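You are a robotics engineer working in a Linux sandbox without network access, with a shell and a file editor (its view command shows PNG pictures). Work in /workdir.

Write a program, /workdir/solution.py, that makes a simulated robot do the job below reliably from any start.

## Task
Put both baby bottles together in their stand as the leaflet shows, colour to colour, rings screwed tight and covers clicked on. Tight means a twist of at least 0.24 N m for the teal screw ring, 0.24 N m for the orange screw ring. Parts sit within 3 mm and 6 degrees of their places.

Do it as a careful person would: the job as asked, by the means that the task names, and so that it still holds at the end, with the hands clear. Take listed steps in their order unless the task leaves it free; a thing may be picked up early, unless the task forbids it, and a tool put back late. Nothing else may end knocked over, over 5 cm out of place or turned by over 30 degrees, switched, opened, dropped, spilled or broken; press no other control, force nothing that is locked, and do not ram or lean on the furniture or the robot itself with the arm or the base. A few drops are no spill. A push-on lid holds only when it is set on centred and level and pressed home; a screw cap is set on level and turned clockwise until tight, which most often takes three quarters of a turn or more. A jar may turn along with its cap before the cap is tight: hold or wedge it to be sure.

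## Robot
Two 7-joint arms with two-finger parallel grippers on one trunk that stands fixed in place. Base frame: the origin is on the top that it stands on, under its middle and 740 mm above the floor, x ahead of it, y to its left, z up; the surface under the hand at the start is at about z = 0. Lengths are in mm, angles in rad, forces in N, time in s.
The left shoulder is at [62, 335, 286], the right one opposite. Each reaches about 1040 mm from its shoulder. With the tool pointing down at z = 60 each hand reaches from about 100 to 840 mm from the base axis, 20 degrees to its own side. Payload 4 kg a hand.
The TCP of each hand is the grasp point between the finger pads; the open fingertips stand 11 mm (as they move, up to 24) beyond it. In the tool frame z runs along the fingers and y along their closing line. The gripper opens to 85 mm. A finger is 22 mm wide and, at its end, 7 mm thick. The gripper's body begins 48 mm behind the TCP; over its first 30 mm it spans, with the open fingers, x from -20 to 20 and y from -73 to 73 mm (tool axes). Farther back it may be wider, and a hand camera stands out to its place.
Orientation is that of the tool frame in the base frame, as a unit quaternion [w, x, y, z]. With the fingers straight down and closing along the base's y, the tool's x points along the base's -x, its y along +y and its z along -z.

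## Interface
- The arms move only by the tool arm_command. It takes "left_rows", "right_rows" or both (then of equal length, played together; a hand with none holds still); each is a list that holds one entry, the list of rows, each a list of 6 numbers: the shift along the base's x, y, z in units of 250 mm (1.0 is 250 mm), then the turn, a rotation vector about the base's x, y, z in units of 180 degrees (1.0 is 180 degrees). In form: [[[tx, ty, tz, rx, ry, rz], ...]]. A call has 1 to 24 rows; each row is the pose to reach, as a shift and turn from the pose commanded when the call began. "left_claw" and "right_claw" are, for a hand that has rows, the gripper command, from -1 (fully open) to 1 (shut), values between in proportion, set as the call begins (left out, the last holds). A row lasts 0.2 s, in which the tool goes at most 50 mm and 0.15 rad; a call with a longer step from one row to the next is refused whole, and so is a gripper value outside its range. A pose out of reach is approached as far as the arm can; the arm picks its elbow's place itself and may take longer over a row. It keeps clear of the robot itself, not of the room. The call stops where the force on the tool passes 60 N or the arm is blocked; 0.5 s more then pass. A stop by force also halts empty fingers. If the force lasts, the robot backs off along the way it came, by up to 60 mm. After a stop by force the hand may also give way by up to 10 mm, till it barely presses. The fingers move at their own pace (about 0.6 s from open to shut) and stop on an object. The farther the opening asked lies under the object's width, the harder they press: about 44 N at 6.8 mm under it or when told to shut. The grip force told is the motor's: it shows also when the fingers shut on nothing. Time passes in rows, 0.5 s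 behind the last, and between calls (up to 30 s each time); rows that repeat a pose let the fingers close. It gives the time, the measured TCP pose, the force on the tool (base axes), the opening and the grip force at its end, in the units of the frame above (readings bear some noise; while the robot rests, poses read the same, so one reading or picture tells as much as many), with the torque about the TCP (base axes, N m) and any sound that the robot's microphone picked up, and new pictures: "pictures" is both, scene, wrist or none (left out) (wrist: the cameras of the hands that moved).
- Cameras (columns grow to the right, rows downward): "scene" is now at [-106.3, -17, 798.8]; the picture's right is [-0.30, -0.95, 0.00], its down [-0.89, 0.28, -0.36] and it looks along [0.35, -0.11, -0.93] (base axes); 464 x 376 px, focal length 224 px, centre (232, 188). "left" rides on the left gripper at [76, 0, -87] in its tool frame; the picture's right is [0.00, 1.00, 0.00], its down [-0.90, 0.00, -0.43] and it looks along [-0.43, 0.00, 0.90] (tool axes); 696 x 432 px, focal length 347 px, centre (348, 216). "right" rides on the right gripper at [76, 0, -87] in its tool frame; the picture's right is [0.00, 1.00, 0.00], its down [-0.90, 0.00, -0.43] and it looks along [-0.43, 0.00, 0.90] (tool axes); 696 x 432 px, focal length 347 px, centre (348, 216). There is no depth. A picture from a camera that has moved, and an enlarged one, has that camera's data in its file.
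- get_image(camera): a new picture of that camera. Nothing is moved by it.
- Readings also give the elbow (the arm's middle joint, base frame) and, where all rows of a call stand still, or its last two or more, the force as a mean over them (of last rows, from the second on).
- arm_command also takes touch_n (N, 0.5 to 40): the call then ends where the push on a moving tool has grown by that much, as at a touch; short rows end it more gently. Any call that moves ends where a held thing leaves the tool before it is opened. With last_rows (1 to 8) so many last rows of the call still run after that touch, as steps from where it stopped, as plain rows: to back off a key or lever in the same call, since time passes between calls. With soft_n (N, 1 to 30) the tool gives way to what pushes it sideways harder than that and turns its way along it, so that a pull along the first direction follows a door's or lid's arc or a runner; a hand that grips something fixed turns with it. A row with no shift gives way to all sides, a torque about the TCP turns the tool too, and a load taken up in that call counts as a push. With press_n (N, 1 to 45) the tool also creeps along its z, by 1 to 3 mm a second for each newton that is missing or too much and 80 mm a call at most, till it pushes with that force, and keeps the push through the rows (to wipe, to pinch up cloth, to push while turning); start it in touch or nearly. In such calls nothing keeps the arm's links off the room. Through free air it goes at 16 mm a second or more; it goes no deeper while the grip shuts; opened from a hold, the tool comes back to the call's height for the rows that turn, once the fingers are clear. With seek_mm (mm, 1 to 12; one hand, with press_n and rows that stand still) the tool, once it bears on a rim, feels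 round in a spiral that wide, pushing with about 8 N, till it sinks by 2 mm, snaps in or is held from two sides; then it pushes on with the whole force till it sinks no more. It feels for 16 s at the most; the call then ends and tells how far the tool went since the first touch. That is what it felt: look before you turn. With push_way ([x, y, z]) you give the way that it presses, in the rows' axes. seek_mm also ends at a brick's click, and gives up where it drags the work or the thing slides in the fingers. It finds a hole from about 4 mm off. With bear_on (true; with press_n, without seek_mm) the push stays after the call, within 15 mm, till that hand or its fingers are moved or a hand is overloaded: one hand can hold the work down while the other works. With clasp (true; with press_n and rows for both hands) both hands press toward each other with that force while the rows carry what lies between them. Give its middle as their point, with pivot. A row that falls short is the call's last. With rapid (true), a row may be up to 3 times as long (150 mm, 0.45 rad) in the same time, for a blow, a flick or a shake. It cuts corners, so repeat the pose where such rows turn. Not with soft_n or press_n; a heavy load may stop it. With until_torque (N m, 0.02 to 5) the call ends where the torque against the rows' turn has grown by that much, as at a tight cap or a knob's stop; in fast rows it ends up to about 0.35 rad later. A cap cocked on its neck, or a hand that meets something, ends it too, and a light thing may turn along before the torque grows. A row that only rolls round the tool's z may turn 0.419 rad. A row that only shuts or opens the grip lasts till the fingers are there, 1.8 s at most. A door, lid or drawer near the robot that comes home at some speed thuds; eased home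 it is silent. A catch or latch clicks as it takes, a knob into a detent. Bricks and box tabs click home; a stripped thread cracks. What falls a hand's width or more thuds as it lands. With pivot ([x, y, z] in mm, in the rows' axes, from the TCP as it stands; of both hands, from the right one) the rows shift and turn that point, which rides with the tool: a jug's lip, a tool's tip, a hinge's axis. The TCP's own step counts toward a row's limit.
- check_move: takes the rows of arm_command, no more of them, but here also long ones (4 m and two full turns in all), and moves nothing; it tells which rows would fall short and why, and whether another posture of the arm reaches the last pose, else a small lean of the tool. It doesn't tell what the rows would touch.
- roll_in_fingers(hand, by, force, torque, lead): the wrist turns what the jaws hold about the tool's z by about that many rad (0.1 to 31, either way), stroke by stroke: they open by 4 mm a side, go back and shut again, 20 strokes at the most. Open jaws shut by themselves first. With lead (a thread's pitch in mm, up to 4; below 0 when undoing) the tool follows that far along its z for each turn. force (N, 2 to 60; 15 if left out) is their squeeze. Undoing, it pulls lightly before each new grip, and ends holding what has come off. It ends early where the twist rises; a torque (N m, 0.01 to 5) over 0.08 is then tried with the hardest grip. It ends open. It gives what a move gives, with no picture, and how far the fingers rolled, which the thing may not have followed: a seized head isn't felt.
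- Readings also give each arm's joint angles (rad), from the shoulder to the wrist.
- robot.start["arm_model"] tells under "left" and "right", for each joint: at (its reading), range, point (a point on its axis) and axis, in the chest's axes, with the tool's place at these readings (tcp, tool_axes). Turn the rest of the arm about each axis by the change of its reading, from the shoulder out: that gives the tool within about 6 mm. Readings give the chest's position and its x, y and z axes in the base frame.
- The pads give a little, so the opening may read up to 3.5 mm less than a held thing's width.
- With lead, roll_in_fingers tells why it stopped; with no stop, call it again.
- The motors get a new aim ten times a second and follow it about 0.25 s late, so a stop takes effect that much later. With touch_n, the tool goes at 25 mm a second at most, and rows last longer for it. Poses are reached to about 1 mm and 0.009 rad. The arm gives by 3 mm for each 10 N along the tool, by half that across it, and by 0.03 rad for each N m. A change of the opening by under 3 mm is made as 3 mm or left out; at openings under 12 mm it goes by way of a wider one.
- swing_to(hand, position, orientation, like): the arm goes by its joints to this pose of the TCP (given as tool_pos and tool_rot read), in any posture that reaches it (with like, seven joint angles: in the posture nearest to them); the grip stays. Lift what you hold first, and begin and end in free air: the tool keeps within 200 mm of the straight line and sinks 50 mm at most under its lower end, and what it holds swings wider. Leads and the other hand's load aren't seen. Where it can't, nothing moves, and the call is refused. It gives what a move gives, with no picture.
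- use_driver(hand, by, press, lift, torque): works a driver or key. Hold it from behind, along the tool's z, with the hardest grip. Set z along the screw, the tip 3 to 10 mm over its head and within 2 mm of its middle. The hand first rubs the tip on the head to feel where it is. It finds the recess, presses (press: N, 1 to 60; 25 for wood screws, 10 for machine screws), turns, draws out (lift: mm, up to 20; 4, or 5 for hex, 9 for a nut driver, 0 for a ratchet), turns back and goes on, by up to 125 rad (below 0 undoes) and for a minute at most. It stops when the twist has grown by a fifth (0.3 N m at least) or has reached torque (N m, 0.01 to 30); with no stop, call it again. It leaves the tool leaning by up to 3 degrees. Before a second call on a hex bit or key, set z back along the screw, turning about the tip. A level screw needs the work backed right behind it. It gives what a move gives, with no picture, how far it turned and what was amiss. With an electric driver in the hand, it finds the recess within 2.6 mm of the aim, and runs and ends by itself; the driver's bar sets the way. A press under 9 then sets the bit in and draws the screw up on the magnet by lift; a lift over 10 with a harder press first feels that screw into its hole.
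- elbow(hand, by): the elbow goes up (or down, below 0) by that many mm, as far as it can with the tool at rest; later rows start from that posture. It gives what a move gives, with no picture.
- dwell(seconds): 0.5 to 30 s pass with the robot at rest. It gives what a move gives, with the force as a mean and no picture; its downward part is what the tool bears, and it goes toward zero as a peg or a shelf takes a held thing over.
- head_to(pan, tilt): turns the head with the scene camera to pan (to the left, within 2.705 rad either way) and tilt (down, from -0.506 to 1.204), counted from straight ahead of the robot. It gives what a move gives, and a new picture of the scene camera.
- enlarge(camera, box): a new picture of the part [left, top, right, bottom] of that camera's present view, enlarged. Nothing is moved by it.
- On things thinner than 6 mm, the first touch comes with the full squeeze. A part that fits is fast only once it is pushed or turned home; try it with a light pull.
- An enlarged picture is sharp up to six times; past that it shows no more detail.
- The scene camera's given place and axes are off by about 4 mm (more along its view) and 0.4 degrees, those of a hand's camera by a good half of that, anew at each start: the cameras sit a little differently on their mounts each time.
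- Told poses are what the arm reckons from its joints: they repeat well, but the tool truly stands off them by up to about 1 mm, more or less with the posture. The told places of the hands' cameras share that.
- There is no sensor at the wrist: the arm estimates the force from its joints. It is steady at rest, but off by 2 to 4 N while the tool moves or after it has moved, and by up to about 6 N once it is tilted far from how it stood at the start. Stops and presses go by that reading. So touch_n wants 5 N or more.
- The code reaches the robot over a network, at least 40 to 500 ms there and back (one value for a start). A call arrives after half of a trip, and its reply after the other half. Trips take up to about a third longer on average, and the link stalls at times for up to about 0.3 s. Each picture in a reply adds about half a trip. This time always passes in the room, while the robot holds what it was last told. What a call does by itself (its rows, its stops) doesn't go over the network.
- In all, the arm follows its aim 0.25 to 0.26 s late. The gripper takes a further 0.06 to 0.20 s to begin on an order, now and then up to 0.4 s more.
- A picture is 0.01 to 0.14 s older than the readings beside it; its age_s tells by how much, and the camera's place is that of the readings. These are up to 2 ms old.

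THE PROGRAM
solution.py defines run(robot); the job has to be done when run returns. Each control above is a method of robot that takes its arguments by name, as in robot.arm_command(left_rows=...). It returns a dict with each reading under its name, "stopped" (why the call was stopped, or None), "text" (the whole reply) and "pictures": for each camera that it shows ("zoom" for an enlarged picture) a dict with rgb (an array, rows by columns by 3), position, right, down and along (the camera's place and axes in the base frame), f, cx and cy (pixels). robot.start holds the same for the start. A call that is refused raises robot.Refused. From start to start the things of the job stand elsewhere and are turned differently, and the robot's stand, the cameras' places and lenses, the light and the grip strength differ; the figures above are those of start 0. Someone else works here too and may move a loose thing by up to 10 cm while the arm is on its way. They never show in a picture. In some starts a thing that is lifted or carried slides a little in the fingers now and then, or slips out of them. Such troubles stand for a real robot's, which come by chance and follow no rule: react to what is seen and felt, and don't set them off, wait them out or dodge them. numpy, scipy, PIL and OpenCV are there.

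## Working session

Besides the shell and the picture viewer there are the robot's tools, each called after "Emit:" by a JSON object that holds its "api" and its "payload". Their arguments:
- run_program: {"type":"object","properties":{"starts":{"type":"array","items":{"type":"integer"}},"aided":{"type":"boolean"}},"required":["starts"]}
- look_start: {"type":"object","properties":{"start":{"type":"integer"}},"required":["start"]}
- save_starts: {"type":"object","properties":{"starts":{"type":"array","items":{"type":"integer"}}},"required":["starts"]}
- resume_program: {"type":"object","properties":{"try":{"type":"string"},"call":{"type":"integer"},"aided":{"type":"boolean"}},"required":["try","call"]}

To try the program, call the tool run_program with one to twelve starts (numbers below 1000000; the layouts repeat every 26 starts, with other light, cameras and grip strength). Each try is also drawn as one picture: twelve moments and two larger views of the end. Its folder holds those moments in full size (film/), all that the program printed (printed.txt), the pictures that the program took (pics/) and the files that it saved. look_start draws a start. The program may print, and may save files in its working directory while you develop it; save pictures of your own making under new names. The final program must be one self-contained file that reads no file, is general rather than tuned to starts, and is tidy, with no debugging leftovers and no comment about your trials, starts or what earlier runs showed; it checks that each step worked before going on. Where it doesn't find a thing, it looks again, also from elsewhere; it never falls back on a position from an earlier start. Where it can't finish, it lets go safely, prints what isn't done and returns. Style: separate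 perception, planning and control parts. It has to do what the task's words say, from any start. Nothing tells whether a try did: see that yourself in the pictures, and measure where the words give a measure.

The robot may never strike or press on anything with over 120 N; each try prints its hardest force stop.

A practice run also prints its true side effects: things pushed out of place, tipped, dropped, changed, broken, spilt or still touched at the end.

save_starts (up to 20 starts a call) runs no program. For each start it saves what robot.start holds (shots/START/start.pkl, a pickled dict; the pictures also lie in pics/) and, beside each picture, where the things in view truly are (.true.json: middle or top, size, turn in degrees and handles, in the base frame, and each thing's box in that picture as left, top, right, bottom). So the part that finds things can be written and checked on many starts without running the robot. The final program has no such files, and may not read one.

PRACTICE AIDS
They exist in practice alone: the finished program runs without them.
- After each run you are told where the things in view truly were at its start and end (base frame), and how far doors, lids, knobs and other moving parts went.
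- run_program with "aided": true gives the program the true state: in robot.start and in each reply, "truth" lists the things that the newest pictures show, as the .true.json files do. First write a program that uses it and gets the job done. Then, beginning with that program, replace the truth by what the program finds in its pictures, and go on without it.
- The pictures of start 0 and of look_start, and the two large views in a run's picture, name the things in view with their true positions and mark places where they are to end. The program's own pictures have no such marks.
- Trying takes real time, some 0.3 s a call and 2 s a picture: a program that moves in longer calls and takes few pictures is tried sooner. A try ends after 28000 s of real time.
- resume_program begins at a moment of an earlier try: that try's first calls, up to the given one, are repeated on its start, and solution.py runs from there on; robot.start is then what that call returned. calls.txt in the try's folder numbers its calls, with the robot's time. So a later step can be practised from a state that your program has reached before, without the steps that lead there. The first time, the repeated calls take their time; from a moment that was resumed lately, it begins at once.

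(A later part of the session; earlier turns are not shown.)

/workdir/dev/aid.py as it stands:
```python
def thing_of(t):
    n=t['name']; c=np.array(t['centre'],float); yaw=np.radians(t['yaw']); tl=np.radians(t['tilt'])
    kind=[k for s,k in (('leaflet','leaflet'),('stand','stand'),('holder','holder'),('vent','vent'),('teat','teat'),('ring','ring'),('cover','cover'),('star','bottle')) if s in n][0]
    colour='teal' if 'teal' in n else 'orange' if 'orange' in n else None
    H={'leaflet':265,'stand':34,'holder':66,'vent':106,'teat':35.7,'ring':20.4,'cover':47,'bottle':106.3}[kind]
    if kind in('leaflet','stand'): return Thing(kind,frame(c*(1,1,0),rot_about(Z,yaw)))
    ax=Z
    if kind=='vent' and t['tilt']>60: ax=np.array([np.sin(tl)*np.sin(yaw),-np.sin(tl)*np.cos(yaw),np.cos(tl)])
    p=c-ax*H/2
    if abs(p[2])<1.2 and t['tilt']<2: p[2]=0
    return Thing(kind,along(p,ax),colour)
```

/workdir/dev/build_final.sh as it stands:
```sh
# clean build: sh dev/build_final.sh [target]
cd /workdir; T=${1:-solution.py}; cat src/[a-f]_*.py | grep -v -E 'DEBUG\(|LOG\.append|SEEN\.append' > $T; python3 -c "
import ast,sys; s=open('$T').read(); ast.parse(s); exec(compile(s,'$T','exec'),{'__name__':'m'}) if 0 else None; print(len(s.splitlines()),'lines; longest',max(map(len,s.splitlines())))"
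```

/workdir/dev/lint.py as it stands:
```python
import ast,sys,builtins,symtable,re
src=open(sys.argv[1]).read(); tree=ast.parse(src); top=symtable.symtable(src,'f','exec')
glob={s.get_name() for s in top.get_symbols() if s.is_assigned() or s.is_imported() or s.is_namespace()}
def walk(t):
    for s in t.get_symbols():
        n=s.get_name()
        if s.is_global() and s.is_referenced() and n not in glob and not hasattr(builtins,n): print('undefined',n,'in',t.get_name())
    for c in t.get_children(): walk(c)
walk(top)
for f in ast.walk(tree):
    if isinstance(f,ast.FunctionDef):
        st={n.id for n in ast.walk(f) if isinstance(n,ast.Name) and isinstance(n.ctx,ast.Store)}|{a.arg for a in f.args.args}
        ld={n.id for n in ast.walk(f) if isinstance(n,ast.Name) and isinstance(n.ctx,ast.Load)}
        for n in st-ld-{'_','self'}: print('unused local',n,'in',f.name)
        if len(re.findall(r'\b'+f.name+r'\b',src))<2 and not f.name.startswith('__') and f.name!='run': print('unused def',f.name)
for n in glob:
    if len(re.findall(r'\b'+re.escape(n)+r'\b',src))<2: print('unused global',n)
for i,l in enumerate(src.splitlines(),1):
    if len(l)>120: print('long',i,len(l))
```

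```bash
cd /workdir; ls; wc -l src/*.py solution.py; ls dev; ls -d */ | head; ls runs 2>/dev/null | tail -5
```

```text
__pycache__
dev
pics
runs
shots
solution.py
src
start0
view
   105 src/a_geometry.py
   219 src/b_shapes.py
   676 src/c_perception.py
   648 src/d_planning.py
   146 src/e_control.py
   528 src/f_job.py
  2304 solution.py
  4626 total
aid.py
aid_eyes.py
aid_survey.txt
body.py
build.sh
build_aid.py
build_drops.sh
build_final.sh
build_inj.sh
c_old.py
camtruth.pkl
carry.pkl
cases.pkl
cases.py
cases.txt
collect.py
common.py
crop.py
crops.py
debug.py
drops.py
ed.py
follow.py
inject.py
kin0.py
kin1.py
lib.py
lib0.py
lint.py
list.py
log.sh
mont.py
offline.py
ortho.py
profile.py
r0.txt
r1.txt
sol_aided_020.py
src_029
src_031
src_032
src_033
src_034
src_035
src_036
src_038
stats.py
sum.sh
t.py
t_202.py
t_cal.py
t_camtruth.py
t_carry.py
t_col.py
t_disc.py
t_drop.py
t_el.py
t_exam.py
t_exam2.py
t_far.py
t_far2.py
t_fing.py
t_hand.py
t_hint.py
t_leaf.py
t_nudge.py
t_plan.py
t_pose.py
t_pose2.py
t_prof.py
t_ring.py
t_roll.py
t_rule.py
t_same.py
t_scale.py
t_sd.py
t_seed.py
t_show.py
t_slide.py
t_slips.py
t_stack.py
t_stand.py
t_star.py
t_stars.py
t_steady.py
t_swing.py
t_table.py
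t_tmp.py
t_wrist.py
t_yaw.py
tr.py
truth.py
views.py
__pycache__/
dev/
pics/
runs/
shots/
src/
start0/
view/
039_start247
039_start252
039_start255
039_start256
039_start259
```

```bash
cd /workdir; sh dev/build_final.sh; python dev/lint.py solution.py; grep -c -E "DEBUG|LOG\(|SEEN|inject" solution.py; md5sum solution.py; cp -r src dev/src_040
```

```text
2304 lines; longest 120
0
6fda74a4a6ab46a34bfe7959f713e3be  solution.py
```

Emit:
{"api": "run_program", "payload": {"starts": [260,261,262,263,264,265,266,267,268,269,270,271]}}

```text
start 260: the program ran to its end; ended at 926 s after 575 calls; force stops 0; side effects: none; picture: runs/040_start260/film.png
truly, at the start (base frame, mm): bottle stand middle [215.0, -200.0, 17.0], turned -90.0 degrees; teal star bottle middle [375.0, -69.0, 53.0], turned -165.0 degrees; vent tube middle [166.0, 222.0, 12.0], turned -155.0 degrees; bottle teat middle [138.0, 22.0, 18.0], turned 102.0 degrees; orange star bottle middle [362.0, -223.0, 53.0], turned 35.0 degrees; bottle teat middle [179.0, -70.0, 18.0], turned 166.0 degrees; teal screw ring middle [211.0, 26.0, 10.0], turned -94.0 degrees; teal bottle cover middle [409.0, 153.0, 24.0], turned 97.0 degrees; orange screw ring middle [275.0, -365.0, 10.0], turned -11.0 degrees; orange bottle cover middle [80.0, -182.0, 24.0], turned 133.0 degrees; bottle leaflet middle [539.0, -225.0, 133.0], turned -93.0 degrees; tube holder middle [275.0, 160.0, 33.0], turned 180.0 degrees
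truly, at the end (base frame, mm): bottle stand middle [215.0, -201.0, 17.0], turned -91.0 degrees; teal star bottle middle [217.0, -153.0, 61.0], turned 109.0 degrees; orange star bottle middle [214.0, -250.0, 61.0], turned -45.0 degrees; vent tube middle [216.0, -153.0, 74.0], turned -122.0 degrees; teal screw ring middle [217.0, -153.0, 111.0], turned 52.0 degrees; teal bottle cover middle [217.0, -153.0, 133.0], turned 47.0 degrees; orange screw ring middle [214.0, -250.0, 111.0], turned 105.0 degrees; orange bottle cover middle [214.0, -250.0, 133.0], turned 117.0 degrees
185 s: the bottle of the teal bottle is in place
217 s: the bottle of the orange bottle is in place
272 s: the vent of the teal bottle is in place
347 s: the vent of the orange bottle is in place
396 s: the teat of the teal bottle is in place
433 s: the teat of the orange bottle is in place
586 s: the teal ring took a twist of 0.54 N m
609 s: the ring of the teal bottle is in place
795 s: the orange ring took a twist of 0.52 N m
820 s: the ring of the orange bottle is in place
870 s: the cover of the teal bottle is in place
919 s: the cover of the orange bottle is in place
Both bottles are put together.

start 261: the program ran to its end; ended at 849 s after 499 calls; force stops 0; side effects: none; picture: runs/040_start261/film.png
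truly, at the start (base frame, mm): bottle stand middle [537.0, -3.0, 17.0], turned 51.0 degrees; teal star bottle middle [532.0, -211.0, 53.0], turned -102.0 degrees; vent tube middle [237.0, 113.0, 12.0], turned 14.0 degrees; bottle teat middle [347.0, -46.0, 18.0], turned 168.0 degrees; orange star bottle middle [824.0, -226.0, 53.0], turned -143.0 degrees; vent tube middle [670.0, -67.0, 12.0], turned 178.0 degrees; bottle teat middle [675.0, 95.0, 18.0], turned 153.0 degrees; teal screw ring middle [361.0, -146.0, 10.0], turned 141.0 degrees; teal bottle cover middle [355.0, 115.0, 24.0], turned 84.0 degrees; orange screw ring middle [771.0, -58.0, 10.0], turned -177.0 degrees; orange bottle cover middle [657.0, -254.0, 24.0], turned 56.0 degrees; bottle leaflet middle [533.0, 291.0, 133.0], turned 0.0 degrees; tube holder middle [240.0, -25.0, 33.0], turned -90.0 degrees
truly, at the end (base frame, mm): bottle stand middle [538.0, -3.0, 17.0], turned 51.0 degrees; teal star bottle middle [508.0, -40.0, 61.0], turned -151.0 degrees; bottle teat middle [569.0, 35.0, 133.0], turned 127.0 degrees; orange star bottle middle [569.0, 35.0, 61.0], turned 163.0 degrees; bottle teat middle [508.0, -40.0, 133.0], turned 83.0 degrees; teal screw ring middle [508.0, -40.0, 111.0], turned -61.0 degrees; teal bottle cover middle [508.0, -40.0, 133.0], turned 57.0 degrees; orange screw ring middle [569.0, 35.0, 111.0], turned -16.0 degrees; orange bottle cover middle [569.0, 35.0, 133.0], turned 94.0 degrees
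109 s: the bottle of the teal bottle is in place
151 s: the bottle of the orange bottle is in place
203 s: the vent of the teal bottle is in place
247 s: the vent of the orange bottle is in place
288 s: the teat of the teal bottle is in place
342 s: the teat of the orange bottle is in place
526 s: the teal ring took a twist of 0.84 N m
550 s: the ring of the teal bottle is in place
714 s: the orange ring took a twist of 0.49 N m
734 s: the ring of the orange bottle is in place
788 s: the cover of the teal bottle is in place
843 s: the cover of the orange bottle is in place
Both bottles are put together.

start 262: the program ran to its end; ended at 919 s after 600 calls; force stops 0; side effects: none; picture: runs/040_start262/film.png
truly, at the start (base frame, mm): bottle stand middle [521.0, -63.0, 17.0], turned 108.0 degrees; teal star bottle middle [126.0, 122.0, 53.0], turned -77.0 degrees; vent tube middle [388.0, -7.0, 12.0], turned -89.0 degrees; bottle teat middle [373.0, -72.0, 18.0], turned -142.0 degrees; orange star bottle middle [888.0, -208.0, 53.0], turned -97.0 degrees; vent tube middle [709.0, -199.0, 12.0], turned 132.0 degrees; bottle teat middle [614.0, -240.0, 18.0], turned 19.0 degrees; teal screw ring middle [232.0, -123.0, 10.0], turned -41.0 degrees; teal bottle cover middle [435.0, -223.0, 24.0], turned -60.0 degrees; orange screw ring middle [823.0, 53.0, 10.0], turned 83.0 degrees; orange bottle cover middle [682.0, 16.0, 24.0], turned 120.0 degrees; bottle leaflet middle [600.0, 200.0, 133.0], turned 1.0 degrees; tube holder middle [140.0, -25.0, 33.0], turned -90.0 degrees
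truly, at the end (base frame, mm): bottle stand middle [522.0, -63.0, 17.0], turned 107.0 degrees; teal star bottle middle [537.0, -110.0, 61.0], turned 111.0 degrees; vent tube middle [537.0, -110.0, 74.0], turned 117.0 degrees; bottle teat middle [508.0, -18.0, 133.0], turned 161.0 degrees; orange star bottle middle [508.0, -18.0, 61.0], turned -111.0 degrees; vent tube middle [508.0, -18.0, 74.0], turned 15.0 degrees; bottle teat middle [537.0, -110.0, 133.0], turned -17.0 degrees; teal screw ring middle [537.0, -110.0, 111.0], turned 94.0 degrees; teal bottle cover middle [537.0, -110.0, 133.0], turned -17.0 degrees; orange screw ring middle [508.0, -18.0, 111.0], turned -76.0 degrees; orange bottle cover middle [508.0, -18.0, 133.0], turned 103.0 degrees
116 s: the bottle of the teal bottle is in place
151 s: the bottle of the orange bottle is in place
198 s: the vent of the teal bottle is in place
246 s: the vent of the orange bottle is in place
290 s: the teat of the teal bottle is in place
325 s: the teat of the orange bottle is in place
555 s: the teal ring took a twist of 0.81 N m
574 s: the ring of the teal bottle is in place
793 s: the orange ring took a twist of 0.87 N m
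818 s: the ring of the orange bottle is in place
864 s: the cover of the teal bottle is in place
913 s: the cover of the orange bottle is in place
Both bottles are put together.

start 263: the program ran to its end; ended at 918 s after 535 calls; force stops 0; side effects: none; picture: runs/040_start263/film.png
truly, at the start (base frame, mm): bottle stand middle [610.0, -57.0, 17.0], turned 176.0 degrees; teal star bottle middle [482.0, -317.0, 53.0], turned 173.0 degrees; vent tube middle [337.0, -57.0, 12.0], turned 32.0 degrees; bottle teat middle [305.0, -182.0, 18.0], turned 45.0 degrees; orange star bottle middle [594.0, -171.0, 53.0], turned -109.0 degrees; vent tube middle [720.0, -227.0, 12.0], turned -31.0 degrees; bottle teat middle [821.0, -108.0, 18.0], turned -100.0 degrees; teal screw ring middle [493.0, -195.0, 10.0], turned -31.0 degrees; teal bottle cover middle [444.0, 32.0, 24.0], turned 173.0 degrees; orange screw ring middle [1001.0, -168.0, 10.0], turned 48.0 degrees; orange bottle cover middle [599.0, 51.0, 24.0], turned 17.0 degrees; tube holder middle [240.0, -25.0, 33.0], turned -90.0 degrees
truly, at the end (base frame, mm): bottle stand middle [612.0, -57.0, 17.0], turned 175.0 degrees; teal star bottle middle [660.0, -60.0, 61.0], turned -171.0 degrees; vent tube middle [661.0, -60.0, 74.0], turned 85.0 degrees; bottle teat middle [661.0, -60.0, 133.0], turned -129.0 degrees; orange star bottle middle [565.0, -53.0, 61.0], turned -163.0 degrees; bottle teat middle [565.0, -53.0, 133.0], turned -122.0 degrees; teal screw ring middle [660.0, -60.0, 111.0], turned 86.0 degrees; teal bottle cover middle [660.0, -60.0, 133.0], turned 141.0 degrees; orange screw ring middle [565.0, -53.0, 111.0], turned -110.0 degrees; orange bottle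 cover middle [565.0, -53.0, 133.0], turned 19.0 degrees
113 s: the bottle of the teal bottle is in place
146 s: the bottle of the orange bottle is in place
196 s: the vent of the teal bottle is in place
240 s: the vent of the orange bottle is in place
282 s: the teat of the teal bottle is in place
322 s: the teat of the orange bottle is in place
507 s: the teal ring took a twist of 0.69 N m
530 s: the ring of the teal bottle is in place
786 s: the orange ring took a twist of 0.49 N m
809 s: the ring of the orange bottle is in place
863 s: the cover of the teal bottle is in place
912 s: the cover of the orange bottle is in place
Both bottles are put together.

start 264: the program ran to its end; ended at 1026 s after 538 calls; force stops 0; side effects: none; picture: runs/040_start264/film.png
truly, at the start (base frame, mm): bottle stand middle [637.0, -194.0, 17.0], turned 116.0 degrees; teal star bottle middle [359.0, 77.0, 53.0], turned 103.0 degrees; vent tube middle [445.0, -208.0, 12.0], turned 20.0 degrees; bottle teat middle [435.0, -82.0, 18.0], turned 166.0 degrees; orange star bottle middle [493.0, 90.0, 53.0], turned -128.0 degrees; vent tube middle [842.0, -84.0, 12.0], turned 98.0 degrees; bottle teat middle [712.0, 32.0, 18.0], turned -64.0 degrees; teal screw ring middle [131.0, 4.0, 10.0], turned -109.0 degrees; teal bottle cover middle [335.0, -274.0, 24.0], turned -166.0 degrees; orange screw ring middle [817.0, 131.0, 10.0], turned 59.0 degrees; orange bottle cover middle [616.0, 44.0, 24.0], turned 165.0 degrees; bottle leaflet middle [678.0, 288.0, 133.0], turned -2.0 degrees; tube holder middle [240.0, -25.0, 33.0], turned -90.0 degrees
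truly, at the end (base frame, mm): bottle stand middle [637.0, -192.0, 17.0], turned 117.0 degrees; teal star bottle middle [659.0, -234.0, 61.0], turned -4.0 degrees; vent tube middle [660.0, -235.0, 74.0], turned 4.0 degrees; bottle teat middle [660.0, -235.0, 133.0], turned 85.0 degrees; orange star bottle middle [615.0, -149.0, 61.0], turned 148.0 degrees; vent tube middle [616.0, -149.0, 74.0], turned -49.0 degrees; bottle teat middle [616.0, -149.0, 133.0], turned -125.0 degrees; teal screw ring middle [659.0, -234.0, 111.0], turned -119.0 degrees; teal bottle cover middle [659.0, -234.0, 133.0], turned -72.0 degrees; orange screw ring middle [615.0, -149.0, 111.0], turned 135.0 degrees; orange bottle cover middle [615.0, -149.0, 133.0], turned 144.0 degrees
122 s: the bottle of the teal bottle is in place
157 s: the bottle of the orange bottle is in place
202 s: the vent of the teal bottle is in place
302 s: the vent of the orange bottle is in place
354 s: the teat of the teal bottle is in place
399 s: the teat of the orange bottle is in place
654 s: the teal ring took a twist of 0.58 N m
680 s: the ring of the teal bottle is in place
879 s: the orange ring took a twist of 0.57 N m
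904 s: the ring of the orange bottle is in place
963 s: the cover of the teal bottle is in place
1020 s: the cover of the orange bottle is in place
Both bottles are put together.

start 265: the program ran to its end; ended at 997 s after 515 calls; force stops 0; side effects: none; picture: runs/040_start265/film.png
truly, at the start (base frame, mm): bottle stand middle [478.0, -176.0, 17.0], turned -88.0 degrees; teal star bottle middle [39.0, -170.0, 53.0], turned 36.0 degrees; vent tube middle [177.0, -147.0, 12.0], turned 134.0 degrees; bottle teat middle [597.0, -249.0, 18.0], turned 63.0 degrees; orange star bottle middle [675.0, -5.0, 53.0], turned 174.0 degrees; vent tube middle [668.0, -133.0, 12.0], turned 78.0 degrees; bottle teat middle [788.0, -250.0, 18.0], turned -164.0 degrees; teal screw ring middle [283.0, 80.0, 10.0], turned -11.0 degrees; teal bottle cover middle [323.0, -63.0, 24.0], turned -82.0 degrees; orange screw ring middle [677.0, 94.0, 10.0], turned -115.0 degrees; orange bottle cover middle [558.0, 21.0, 24.0], turned -56.0 degrees; bottle leaflet middle [573.0, 275.0, 133.0], turned 2.0 degrees
truly, at the end (base frame, mm): bottle stand middle [478.0, -177.0, 17.0], turned -88.0 degrees; teal star bottle middle [477.0, -130.0, 61.0], turned -22.0 degrees; vent tube middle [478.0, -131.0, 74.0], turned 4.0 degrees; orange star bottle middle [480.0, -226.0, 61.0], turned 65.0 degrees; teal screw ring middle [477.0, -130.0, 111.0], turned 75.0 degrees; teal bottle cover middle [477.0, -131.0, 134.0], turned -85.0 degrees; orange screw ring middle [480.0, -226.0, 111.0], turned -20.0 degrees; orange bottle cover middle [480.0, -226.0, 133.0], turned -65.0 degrees
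127 s: the bottle of the teal bottle is in place
165 s: the bottle of the orange bottle is in place
208 s: the vent of the teal bottle is in place
269 s: the vent of the orange bottle is in place
297 s: the teat slipped out of the right hand
378 s: the teat of the teal bottle is in place
421 s: the teat of the orange bottle is in place
601 s: the teal ring took a twist of 0.53 N m
626 s: the ring of the teal bottle is in place
840 s: the orange ring took a twist of 0.41 N m
866 s: the ring of the orange bottle is in place
924 s: the cover of the teal bottle is in place
990 s: the cover of the orange bottle is in place
Both bottles are put together.

start 266: the program ran to its end; ended at 946 s after 611 calls; force stops 0; side effects: none; picture: runs/040_start266/film.png
truly, at the start (base frame, mm): bottle stand middle [508.0, 135.0, 17.0], turned -23.0 degrees; teal star bottle middle [577.0, -8.0, 53.0], turned -97.0 degrees; vent tube middle [900.0, -75.0, 12.0], turned 59.0 degrees; bottle teat middle [297.0, 206.0, 18.0], turned 25.0 degrees; orange star bottle middle [355.0, 35.0, 53.0], turned -46.0 degrees; vent tube middle [37.0, -104.0, 12.0], turned 79.0 degrees; bottle teat middle [297.0, -122.0, 18.0], turned 34.0 degrees; teal screw ring middle [694.0, 186.0, 10.0], turned 176.0 degrees; teal bottle cover middle [720.0, 80.0, 24.0], turned 141.0 degrees; orange screw ring middle [494.0, -37.0, 10.0], turned -18.0 degrees; orange bottle cover middle [252.0, 98.0, 24.0], turned -79.0 degrees; bottle leaflet middle [602.0, -275.0, 133.0], turned -174.0 degrees
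truly, at the end (base frame, mm): bottle stand middle [508.0, 135.0, 17.0], turned -23.0 degrees; teal star bottle middle [463.0, 155.0, 61.0], turned -124.0 degrees; vent tube middle [553.0, 115.0, 74.0], turned 66.0 degrees; orange star bottle middle [552.0, 115.0, 61.0], turned -113.0 degrees; vent tube middle [464.0, 154.0, 74.0], turned 75.0 degrees; bottle teat middle [552.0, 115.0, 133.0], turned -13.0 degrees; teal screw ring middle [463.0, 155.0, 111.0], turned -29.0 degrees; teal bottle cover middle [463.0, 155.0, 133.0], turned 125.0 degrees; orange screw ring middle [552.0, 115.0, 111.0], turned 112.0 degrees; orange bottle cover middle [552.0, 115.0, 133.0], turned -79.0 degrees
96 s: the bottle of the teal bottle is in place
133 s: the bottle of the orange bottle is in place
187 s: the vent of the teal bottle is in place
275 s: the vent of the orange bottle is in place
314 s: the teat of the teal bottle is in place
332 s: the teat slipped out of the right hand
411 s: the teat of the orange bottle is in place
603 s: the teal ring took a twist of 0.71 N m
623 s: the ring of the teal bottle is in place
772 s: the orange ring took a twist of 0.70 N m
789 s: the ring of the orange bottle is in place
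807 s: the teal cover slipped out of the right hand
888 s: the cover of the teal bottle is in place
940 s: the cover of the orange bottle is in place
Both bottles are put together.

start 267: the program ran to its end; ended at 777 s after 494 calls; force stops 0; side effects: none; picture: runs/040_start267/film.png
truly, at the start (base frame, mm): bottle stand middle [439.0, -32.0, 17.0], turned -157.0 degrees; teal star bottle middle [789.0, 152.0, 53.0], turned -63.0 degrees; vent tube middle [997.0, 84.0, 12.0], turned -99.0 degrees; bottle teat middle [519.0, 192.0, 18.0], turned 150.0 degrees; orange star bottle middle [210.0, -71.0, 53.0], turned -1.0 degrees; vent tube middle [109.0, 184.0, 12.0], turned 15.0 degrees; bottle teat middle [619.0, 102.0, 18.0], turned 140.0 degrees; teal screw ring middle [604.0, 245.0, 10.0], turned 20.0 degrees; teal bottle cover middle [656.0, -49.0, 24.0], turned 143.0 degrees; orange screw ring middle [431.0, 102.0, 10.0], turned 96.0 degrees; orange bottle cover middle [392.0, 215.0, 24.0], turned 117.0 degrees; bottle leaflet middle [475.0, -303.0, 133.0], turned -177.0 degrees
truly, at the end (base frame, mm): bottle stand middle [439.0, -32.0, 17.0], turned -157.0 degrees; teal star bottle middle [485.0, -12.0, 61.0], turned -131.0 degrees; vent tube middle [395.0, -50.0, 74.0], turned 31.0 degrees; bottle teat middle [395.0, -49.0, 133.0], turned 42.0 degrees; orange star bottle middle [395.0, -49.0, 61.0], turned -46.0 degrees; bottle teat middle [484.0, -13.0, 133.0], turned 53.0 degrees; teal screw ring middle [485.0, -12.0, 111.0], turned 110.0 degrees; teal bottle cover middle [485.0, -12.0, 134.0], turned -180.0 degrees; orange screw ring middle [395.0, -49.0, 111.0], turned -147.0 degrees; orange bottle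 cover middle [395.0, -49.0, 133.0], turned 102.0 degrees
101 s: the bottle of the teal bottle is in place
135 s: the bottle of the orange bottle is in place
176 s: the vent of the teal bottle is in place
226 s: the vent of the orange bottle is in place
266 s: the teat of the teal bottle is in place
300 s: the teat of the orange bottle is in place
463 s: the teal ring took a twist of 0.67 N m
484 s: the ring of the teal bottle is in place
650 s: the orange ring took a twist of 0.59 N m
674 s: the ring of the orange bottle is in place
721 s: the cover of the teal bottle is in place
770 s: the cover of the orange bottle is in place
Both bottles are put together.

start 268: the program ran to its end; ended at 915 s after 550 calls; force stops 0; side effects: none; picture: runs/040_start268/film.png
truly, at the start (base frame, mm): bottle stand middle [537.0, 125.0, 17.0], turned 17.0 degrees; teal star bottle middle [695.0, 9.0, 53.0], turned -133.0 degrees; vent tube middle [982.0, 25.0, 12.0], turned -164.0 degrees; bottle teat middle [820.0, -127.0, 18.0], turned -142.0 degrees; orange star bottle middle [387.0, 175.0, 53.0], turned 114.0 degrees; vent tube middle [251.0, 175.0, 12.0], turned 123.0 degrees; bottle teat middle [378.0, -36.0, 18.0], turned 48.0 degrees; teal screw ring middle [484.0, -65.0, 10.0], turned 5.0 degrees; teal bottle cover middle [692.0, 127.0, 24.0], turned 108.0 degrees; orange screw ring middle [273.0, -38.0, 10.0], turned -154.0 degrees; orange bottle cover middle [288.0, 49.0, 24.0], turned -64.0 degrees; bottle leaflet middle [492.0, -283.0, 133.0], turned -171.0 degrees; tube holder middle [140.0, 25.0, 33.0], turned 90.0 degrees
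truly, at the end (base frame, mm): bottle stand middle [538.0, 126.0, 17.0], turned 18.0 degrees; teal star bottle middle [494.0, 110.0, 61.0], turned -156.0 degrees; orange star bottle middle [584.0, 140.0, 61.0], turned 79.0 degrees; teal screw ring middle [494.0, 110.0, 111.0], turned -175.0 degrees; teal bottle cover middle [494.0, 110.0, 133.0], turned 103.0 degrees; orange screw ring middle [584.0, 140.0, 111.0], turned 35.0 degrees; orange bottle cover middle [584.0, 140.0, 133.0], turned -6.0 degrees
104 s: the bottle of the teal bottle is in place
137 s: the bottle of the orange bottle is in place
183 s: the vent of the teal bottle is in place
230 s: no way to take the vent
240 s: no way to take the vent
382 s: the vent of the orange bottle is in place
417 s: the teat of the teal bottle is in place
455 s: the teat of the orange bottle is in place
617 s: the teal ring took a twist of 0.53 N m
640 s: the ring of the teal bottle is in place
793 s: the orange ring took a twist of 0.66 N m
812 s: the ring of the orange bottle is in place
860 s: the cover of the teal bottle is in place
909 s: the cover of the orange bottle is in place
Both bottles are put together.

start 269: the program ran to its end; ended at 854 s after 482 calls; force stops 0; side effects: none; picture: runs/040_start269/film.png
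truly, at the start (base frame, mm): bottle stand middle [651.0, -25.0, 17.0], turned 173.0 degrees; teal star bottle middle [871.0, 36.0, 53.0], turned -136.0 degrees; vent tube middle [627.0, 174.0, 12.0], turned -7.0 degrees; bottle teat middle [694.0, 109.0, 18.0], turned -52.0 degrees; orange star bottle middle [488.0, -80.0, 53.0], turned -136.0 degrees; vent tube middle [303.0, -56.0, 12.0], turned 78.0 degrees; bottle teat middle [225.0, -141.0, 18.0], turned -113.0 degrees; teal screw ring middle [749.0, 261.0, 10.0], turned 5.0 degrees; teal bottle cover middle [786.0, 150.0, 24.0], turned 118.0 degrees; orange screw ring middle [338.0, 18.0, 10.0], turned -92.0 degrees; orange bottle cover middle [486.0, 114.0, 24.0], turned -120.0 degrees; bottle leaflet middle [704.0, -252.0, 133.0], turned -175.0 degrees; tube holder middle [240.0, 25.0, 33.0], turned 90.0 degrees
truly, at the end (base frame, mm): bottle stand middle [652.0, -25.0, 17.0], turned 172.0 degrees; orange star bottle middle [606.0, -19.0, 61.0], turned -174.0 degrees; vent tube middle [701.0, -30.0, 74.0], turned -35.0 degrees; bottle teat middle [606.0, -19.0, 133.0], turned 157.0 degrees; teal bottle cover middle [701.0, -30.0, 133.0], turned 88.0 degrees; orange screw ring middle [606.0, -19.0, 111.0], turned 62.0 degrees; orange bottle cover middle [606.0, -19.0, 133.0], turned -72.0 degrees
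108 s: the bottle of the teal bottle is in place
146 s: the bottle of the orange bottle is in place
198 s: the vent of the teal bottle is in place
235 s: the vent of the orange bottle is in place
277 s: the teat of the teal bottle is in place
328 s: the teat of the orange bottle is in place
518 s: the teal ring took a twist of 0.55 N m
541 s: the ring of the teal bottle is in place
708 s: the orange ring took a twist of 0.62 N m
733 s: the ring of the orange bottle is in place
790 s: the cover of the teal bottle is in place
848 s: the cover of the orange bottle is in place
Both bottles are put together.

start 270: the program ran to its end; ended at 921 s after 483 calls; force stops 0; side effects: none; picture: runs/040_start270/film.png
truly, at the start (base frame, mm): bottle stand middle [633.0, -60.0, 17.0], turned 3.0 degrees; teal star bottle middle [339.0, -102.0, 53.0], turned 89.0 degrees; vent tube middle [433.0, 38.0, 12.0], turned 42.0 degrees; bottle teat middle [696.0, -200.0, 18.0], turned 73.0 degrees; orange star bottle middle [579.0, 115.0, 53.0], turned -22.0 degrees; vent tube middle [834.0, -63.0, 12.0], turned -17.0 degrees; bottle teat middle [493.0, -132.0, 18.0], turned 29.0 degrees; teal screw ring middle [606.0, -221.0, 10.0], turned -96.0 degrees; teal bottle cover middle [196.0, -163.0, 24.0], turned -51.0 degrees; orange screw ring middle [779.0, -207.0, 10.0], turned 11.0 degrees; orange bottle cover middle [750.0, 40.0, 24.0], turned 55.0 degrees; bottle leaflet middle [484.0, 292.0, 133.0], turned 2.0 degrees; tube holder middle [240.0, -25.0, 33.0], turned -90.0 degrees
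truly, at the end (base frame, mm): bottle stand middle [632.0, -59.0, 17.0], turned 2.0 degrees; teal star bottle middle [585.0, -62.0, 61.0], turned -38.0 degrees; orange star bottle middle [681.0, -58.0, 61.0], turned -110.0 degrees; vent tube middle [585.0, -62.0, 74.0], turned -38.0 degrees; teal screw ring middle [585.0, -62.0, 111.0], turned 33.0 degrees; teal bottle cover middle [585.0, -62.0, 134.0], turned -19.0 degrees; orange screw ring middle [681.0, -58.0, 111.0], turned 148.0 degrees; orange bottle cover middle [681.0, -58.0, 133.0], turned 37.0 degrees
119 s: the bottle of the teal bottle is in place
160 s: the bottle of the orange bottle is in place
210 s: the vent of the teal bottle is in place
256 s: the vent of the orange bottle is in place
305 s: the teat of the teal bottle is in place
353 s: the teat of the orange bottle is in place
544 s: the teal ring took a twist of 0.47 N m
568 s: the ring of the teal bottle is in place
769 s: the orange ring took a twist of 0.71 N m
793 s: the ring of the orange bottle is in place
853 s: the cover of the teal bottle is in place
915 s: the cover of the orange bottle is in place
Both bottles are put together.

start 271: the program ran to its end; ended at 910 s after 507 calls; force stops 0; side effects: none; picture: runs/040_start271/film.png
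truly, at the start (base frame, mm): bottle stand middle [607.0, 7.0, 17.0], turned -175.0 degrees; teal star bottle middle [639.0, -132.0, 53.0], turned -97.0 degrees; vent tube middle [288.0, -206.0, 12.0], turned 45.0 degrees; bottle teat middle [453.0, 13.0, 18.0], turned -19.0 degrees; orange star bottle middle [723.0, 124.0, 53.0], turned 84.0 degrees; vent tube middle [810.0, -37.0, 12.0], turned 61.0 degrees; bottle teat middle [510.0, -200.0, 18.0], turned -2.0 degrees; teal screw ring middle [429.0, -115.0, 10.0], turned -42.0 degrees; teal bottle cover middle [356.0, 47.0, 24.0], turned 30.0 degrees; orange screw ring middle [710.0, -212.0, 10.0], turned 158.0 degrees; orange bottle cover middle [939.0, -221.0, 24.0], turned -1.0 degrees; bottle leaflet middle [699.0, 302.0, 133.0], turned 2.0 degrees; tube holder middle [240.0, -25.0, 33.0], turned -90.0 degrees
truly, at the end (base frame, mm): bottle stand middle [607.0, 7.0, 17.0], turned -175.0 degrees; teal star bottle middle [656.0, 13.0, 61.0], turned -130.0 degrees; bottle teat middle [561.0, 3.0, 133.0], turned -77.0 degrees; orange star bottle middle [561.0, 3.0, 61.0], turned 6.0 degrees; bottle teat middle [656.0, 12.0, 133.0], turned -38.0 degrees; teal screw ring middle [656.0, 13.0, 111.0], turned 107.0 degrees; teal bottle cover middle [656.0, 13.0, 133.0], turned 48.0 degrees; orange screw ring middle [561.0, 3.0, 111.0], turned -32.0 degrees; orange bottle cover middle [561.0, 3.0, 133.0], turned -6.0 degrees
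106 s: the bottle of the teal bottle is in place
149 s: the bottle of the orange bottle is in place
203 s: the vent of the teal bottle is in place
300 s: the vent of the orange bottle is in place
340 s: the teat of the teal bottle is in place
383 s: the teat of the orange bottle is in place
572 s: the teal ring took a twist of 0.90 N m
595 s: the ring of the teal bottle is in place
771 s: the orange ring took a twist of 1.05 N m
792 s: the ring of the orange bottle is in place
849 s: the cover of the teal bottle is in place
904 s: the cover of the orange bottle is in place
Both bottles are put together.
```

```bash
cd /workdir; ls runs/040_start268; ls runs/040_start268/film; ls runs/040_start268/pics | tail -5; cat dev/lib.py
```

```text
calls.txt
film
film.png
pics
printed.txt
solution.py
00_0s.png
01_42s.png
02_82s.png
03_106s.png
04_152s.png
05_223s.png
06_313s.png
07_436s.png
08_596s.png
09_696s.png
10_816s.png
11_915s.png
584_left.png
590_left.json
590_left.png
594_left.json
594_left.png
import sys,glob,pickle,time,numpy as np
sys.path.insert(0,'/workdir/dev')
for f in sorted(glob.glob('/workdir/src/[abcd]_*.py')): exec(compile(open(f).read(),f,'exec'))
exec(open('/workdir/dev/aid.py').read())
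np.set_printoptions(precision=2,suppress=True,linewidth=200)
LOG=[];SEEN=[]
def DEBUG(*a): print(*a)
def load(run,n):
    d=pickle.load(open(f'/workdir/runs/{run}/view{int(n):03d}.pkl','rb')); d['rgb']=cv2.imdecode(d['png'],1); d['run']=run; d['n']=n; return d
_ST={}
def arms_of(run):
    if run not in _ST:
        st=pickle.load(open(f'/workdir/runs/{run}/start.pkl','rb')); _ST[run]={s:ArmModel(st['arm_model'][s],st['chest position']) for s in('left','right')}
    return _ST[run]
def state(d):
    """world, eyes, view, held thing as they were when the picture was taken"""
    w=World(); w.things=[Thing(k,p,c,wl) for k,c,wl,p in d['things']]; w.lost=[Thing(k,p,c,wl) for k,c,wl,p in d['lost']]
    w.table=d['table'] is not None and Thing('table',d['table']); w.upset=d['upset']; e=Eyes(w); A=arms_of(d['run'])
    lf=w.all('leaflet')
    if lf:
        facing=lf[0].pose[:3,0]+lf[0].pose[:3,1]
        w.edges=[(n,w.table.pose[:3,3]@n+l/2,n@facing>0) for a,l in zip(w.table.pose[:3,:2].T,TABLE) for n in(a,-a)]
    if 'side' not in d: return w,e,View(d,MAST_PIECES+[p for s in A for p in A[s].pieces(d['Q'][s])]),None
    e.corrections[d['side']]=d['corr']
    v=e.hand_view(d,MAST_PIECES+[p for s in A for p in A[s].pieces(d['Q'][s])[:-4]],d['side'],d['tool'],d['width'])
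    return w,e,v,d['load'] and Thing(d['load'][0],d['tool']@d['hold'],d['load'][1])
def tile(d,v,ts,label='',size=110,out=390,gain=1.3,at=None):
    c=v.project((ts[0].middle() if at is None else np.array(at,float))[None])[0]; k=out/(2*size); M=np.array([[k,0,-(c[0]-size)*k],[0,k,-(c[1]-size)*k]])
    im=cv2.warpAffine(np.clip(d['rgb'][...,::-1]*float(gain),0,255).astype(np.uint8),M,(out,out),flags=cv2.INTER_CUBIC)
    for t,col in zip(ts,[(0,255,0),(0,0,255),(255,255,0),(255,0,255)]*5):
        for p in (v.project(Outline(v,t).points)+0.5)@M[:,:2].T+M[:,2]-0.5: cv2.circle(im,(int(round(p[0]*4)),int(round(p[1]*4))),3,col,-1,shift=2)
    cv2.putText(im,label,(3,14),0,0.5,(0,255,255),1); return im
def sheet(ims,cols=4):
    ims=list(ims)
    while len(ims)%cols: ims.append(np.zeros_like(ims[0]))
    cv2.imwrite('/workdir/view/v.png',np.vstack([np.hstack(ims[i:i+cols]) for i in range(0,len(ims),cols)]))
def count(run): return len(glob.glob(f'/workdir/runs/{run}/view*.pkl'))
def runs(pat): return sorted(r.split('/')[-1] for r in glob.glob('/workdir/runs/'+pat))
```

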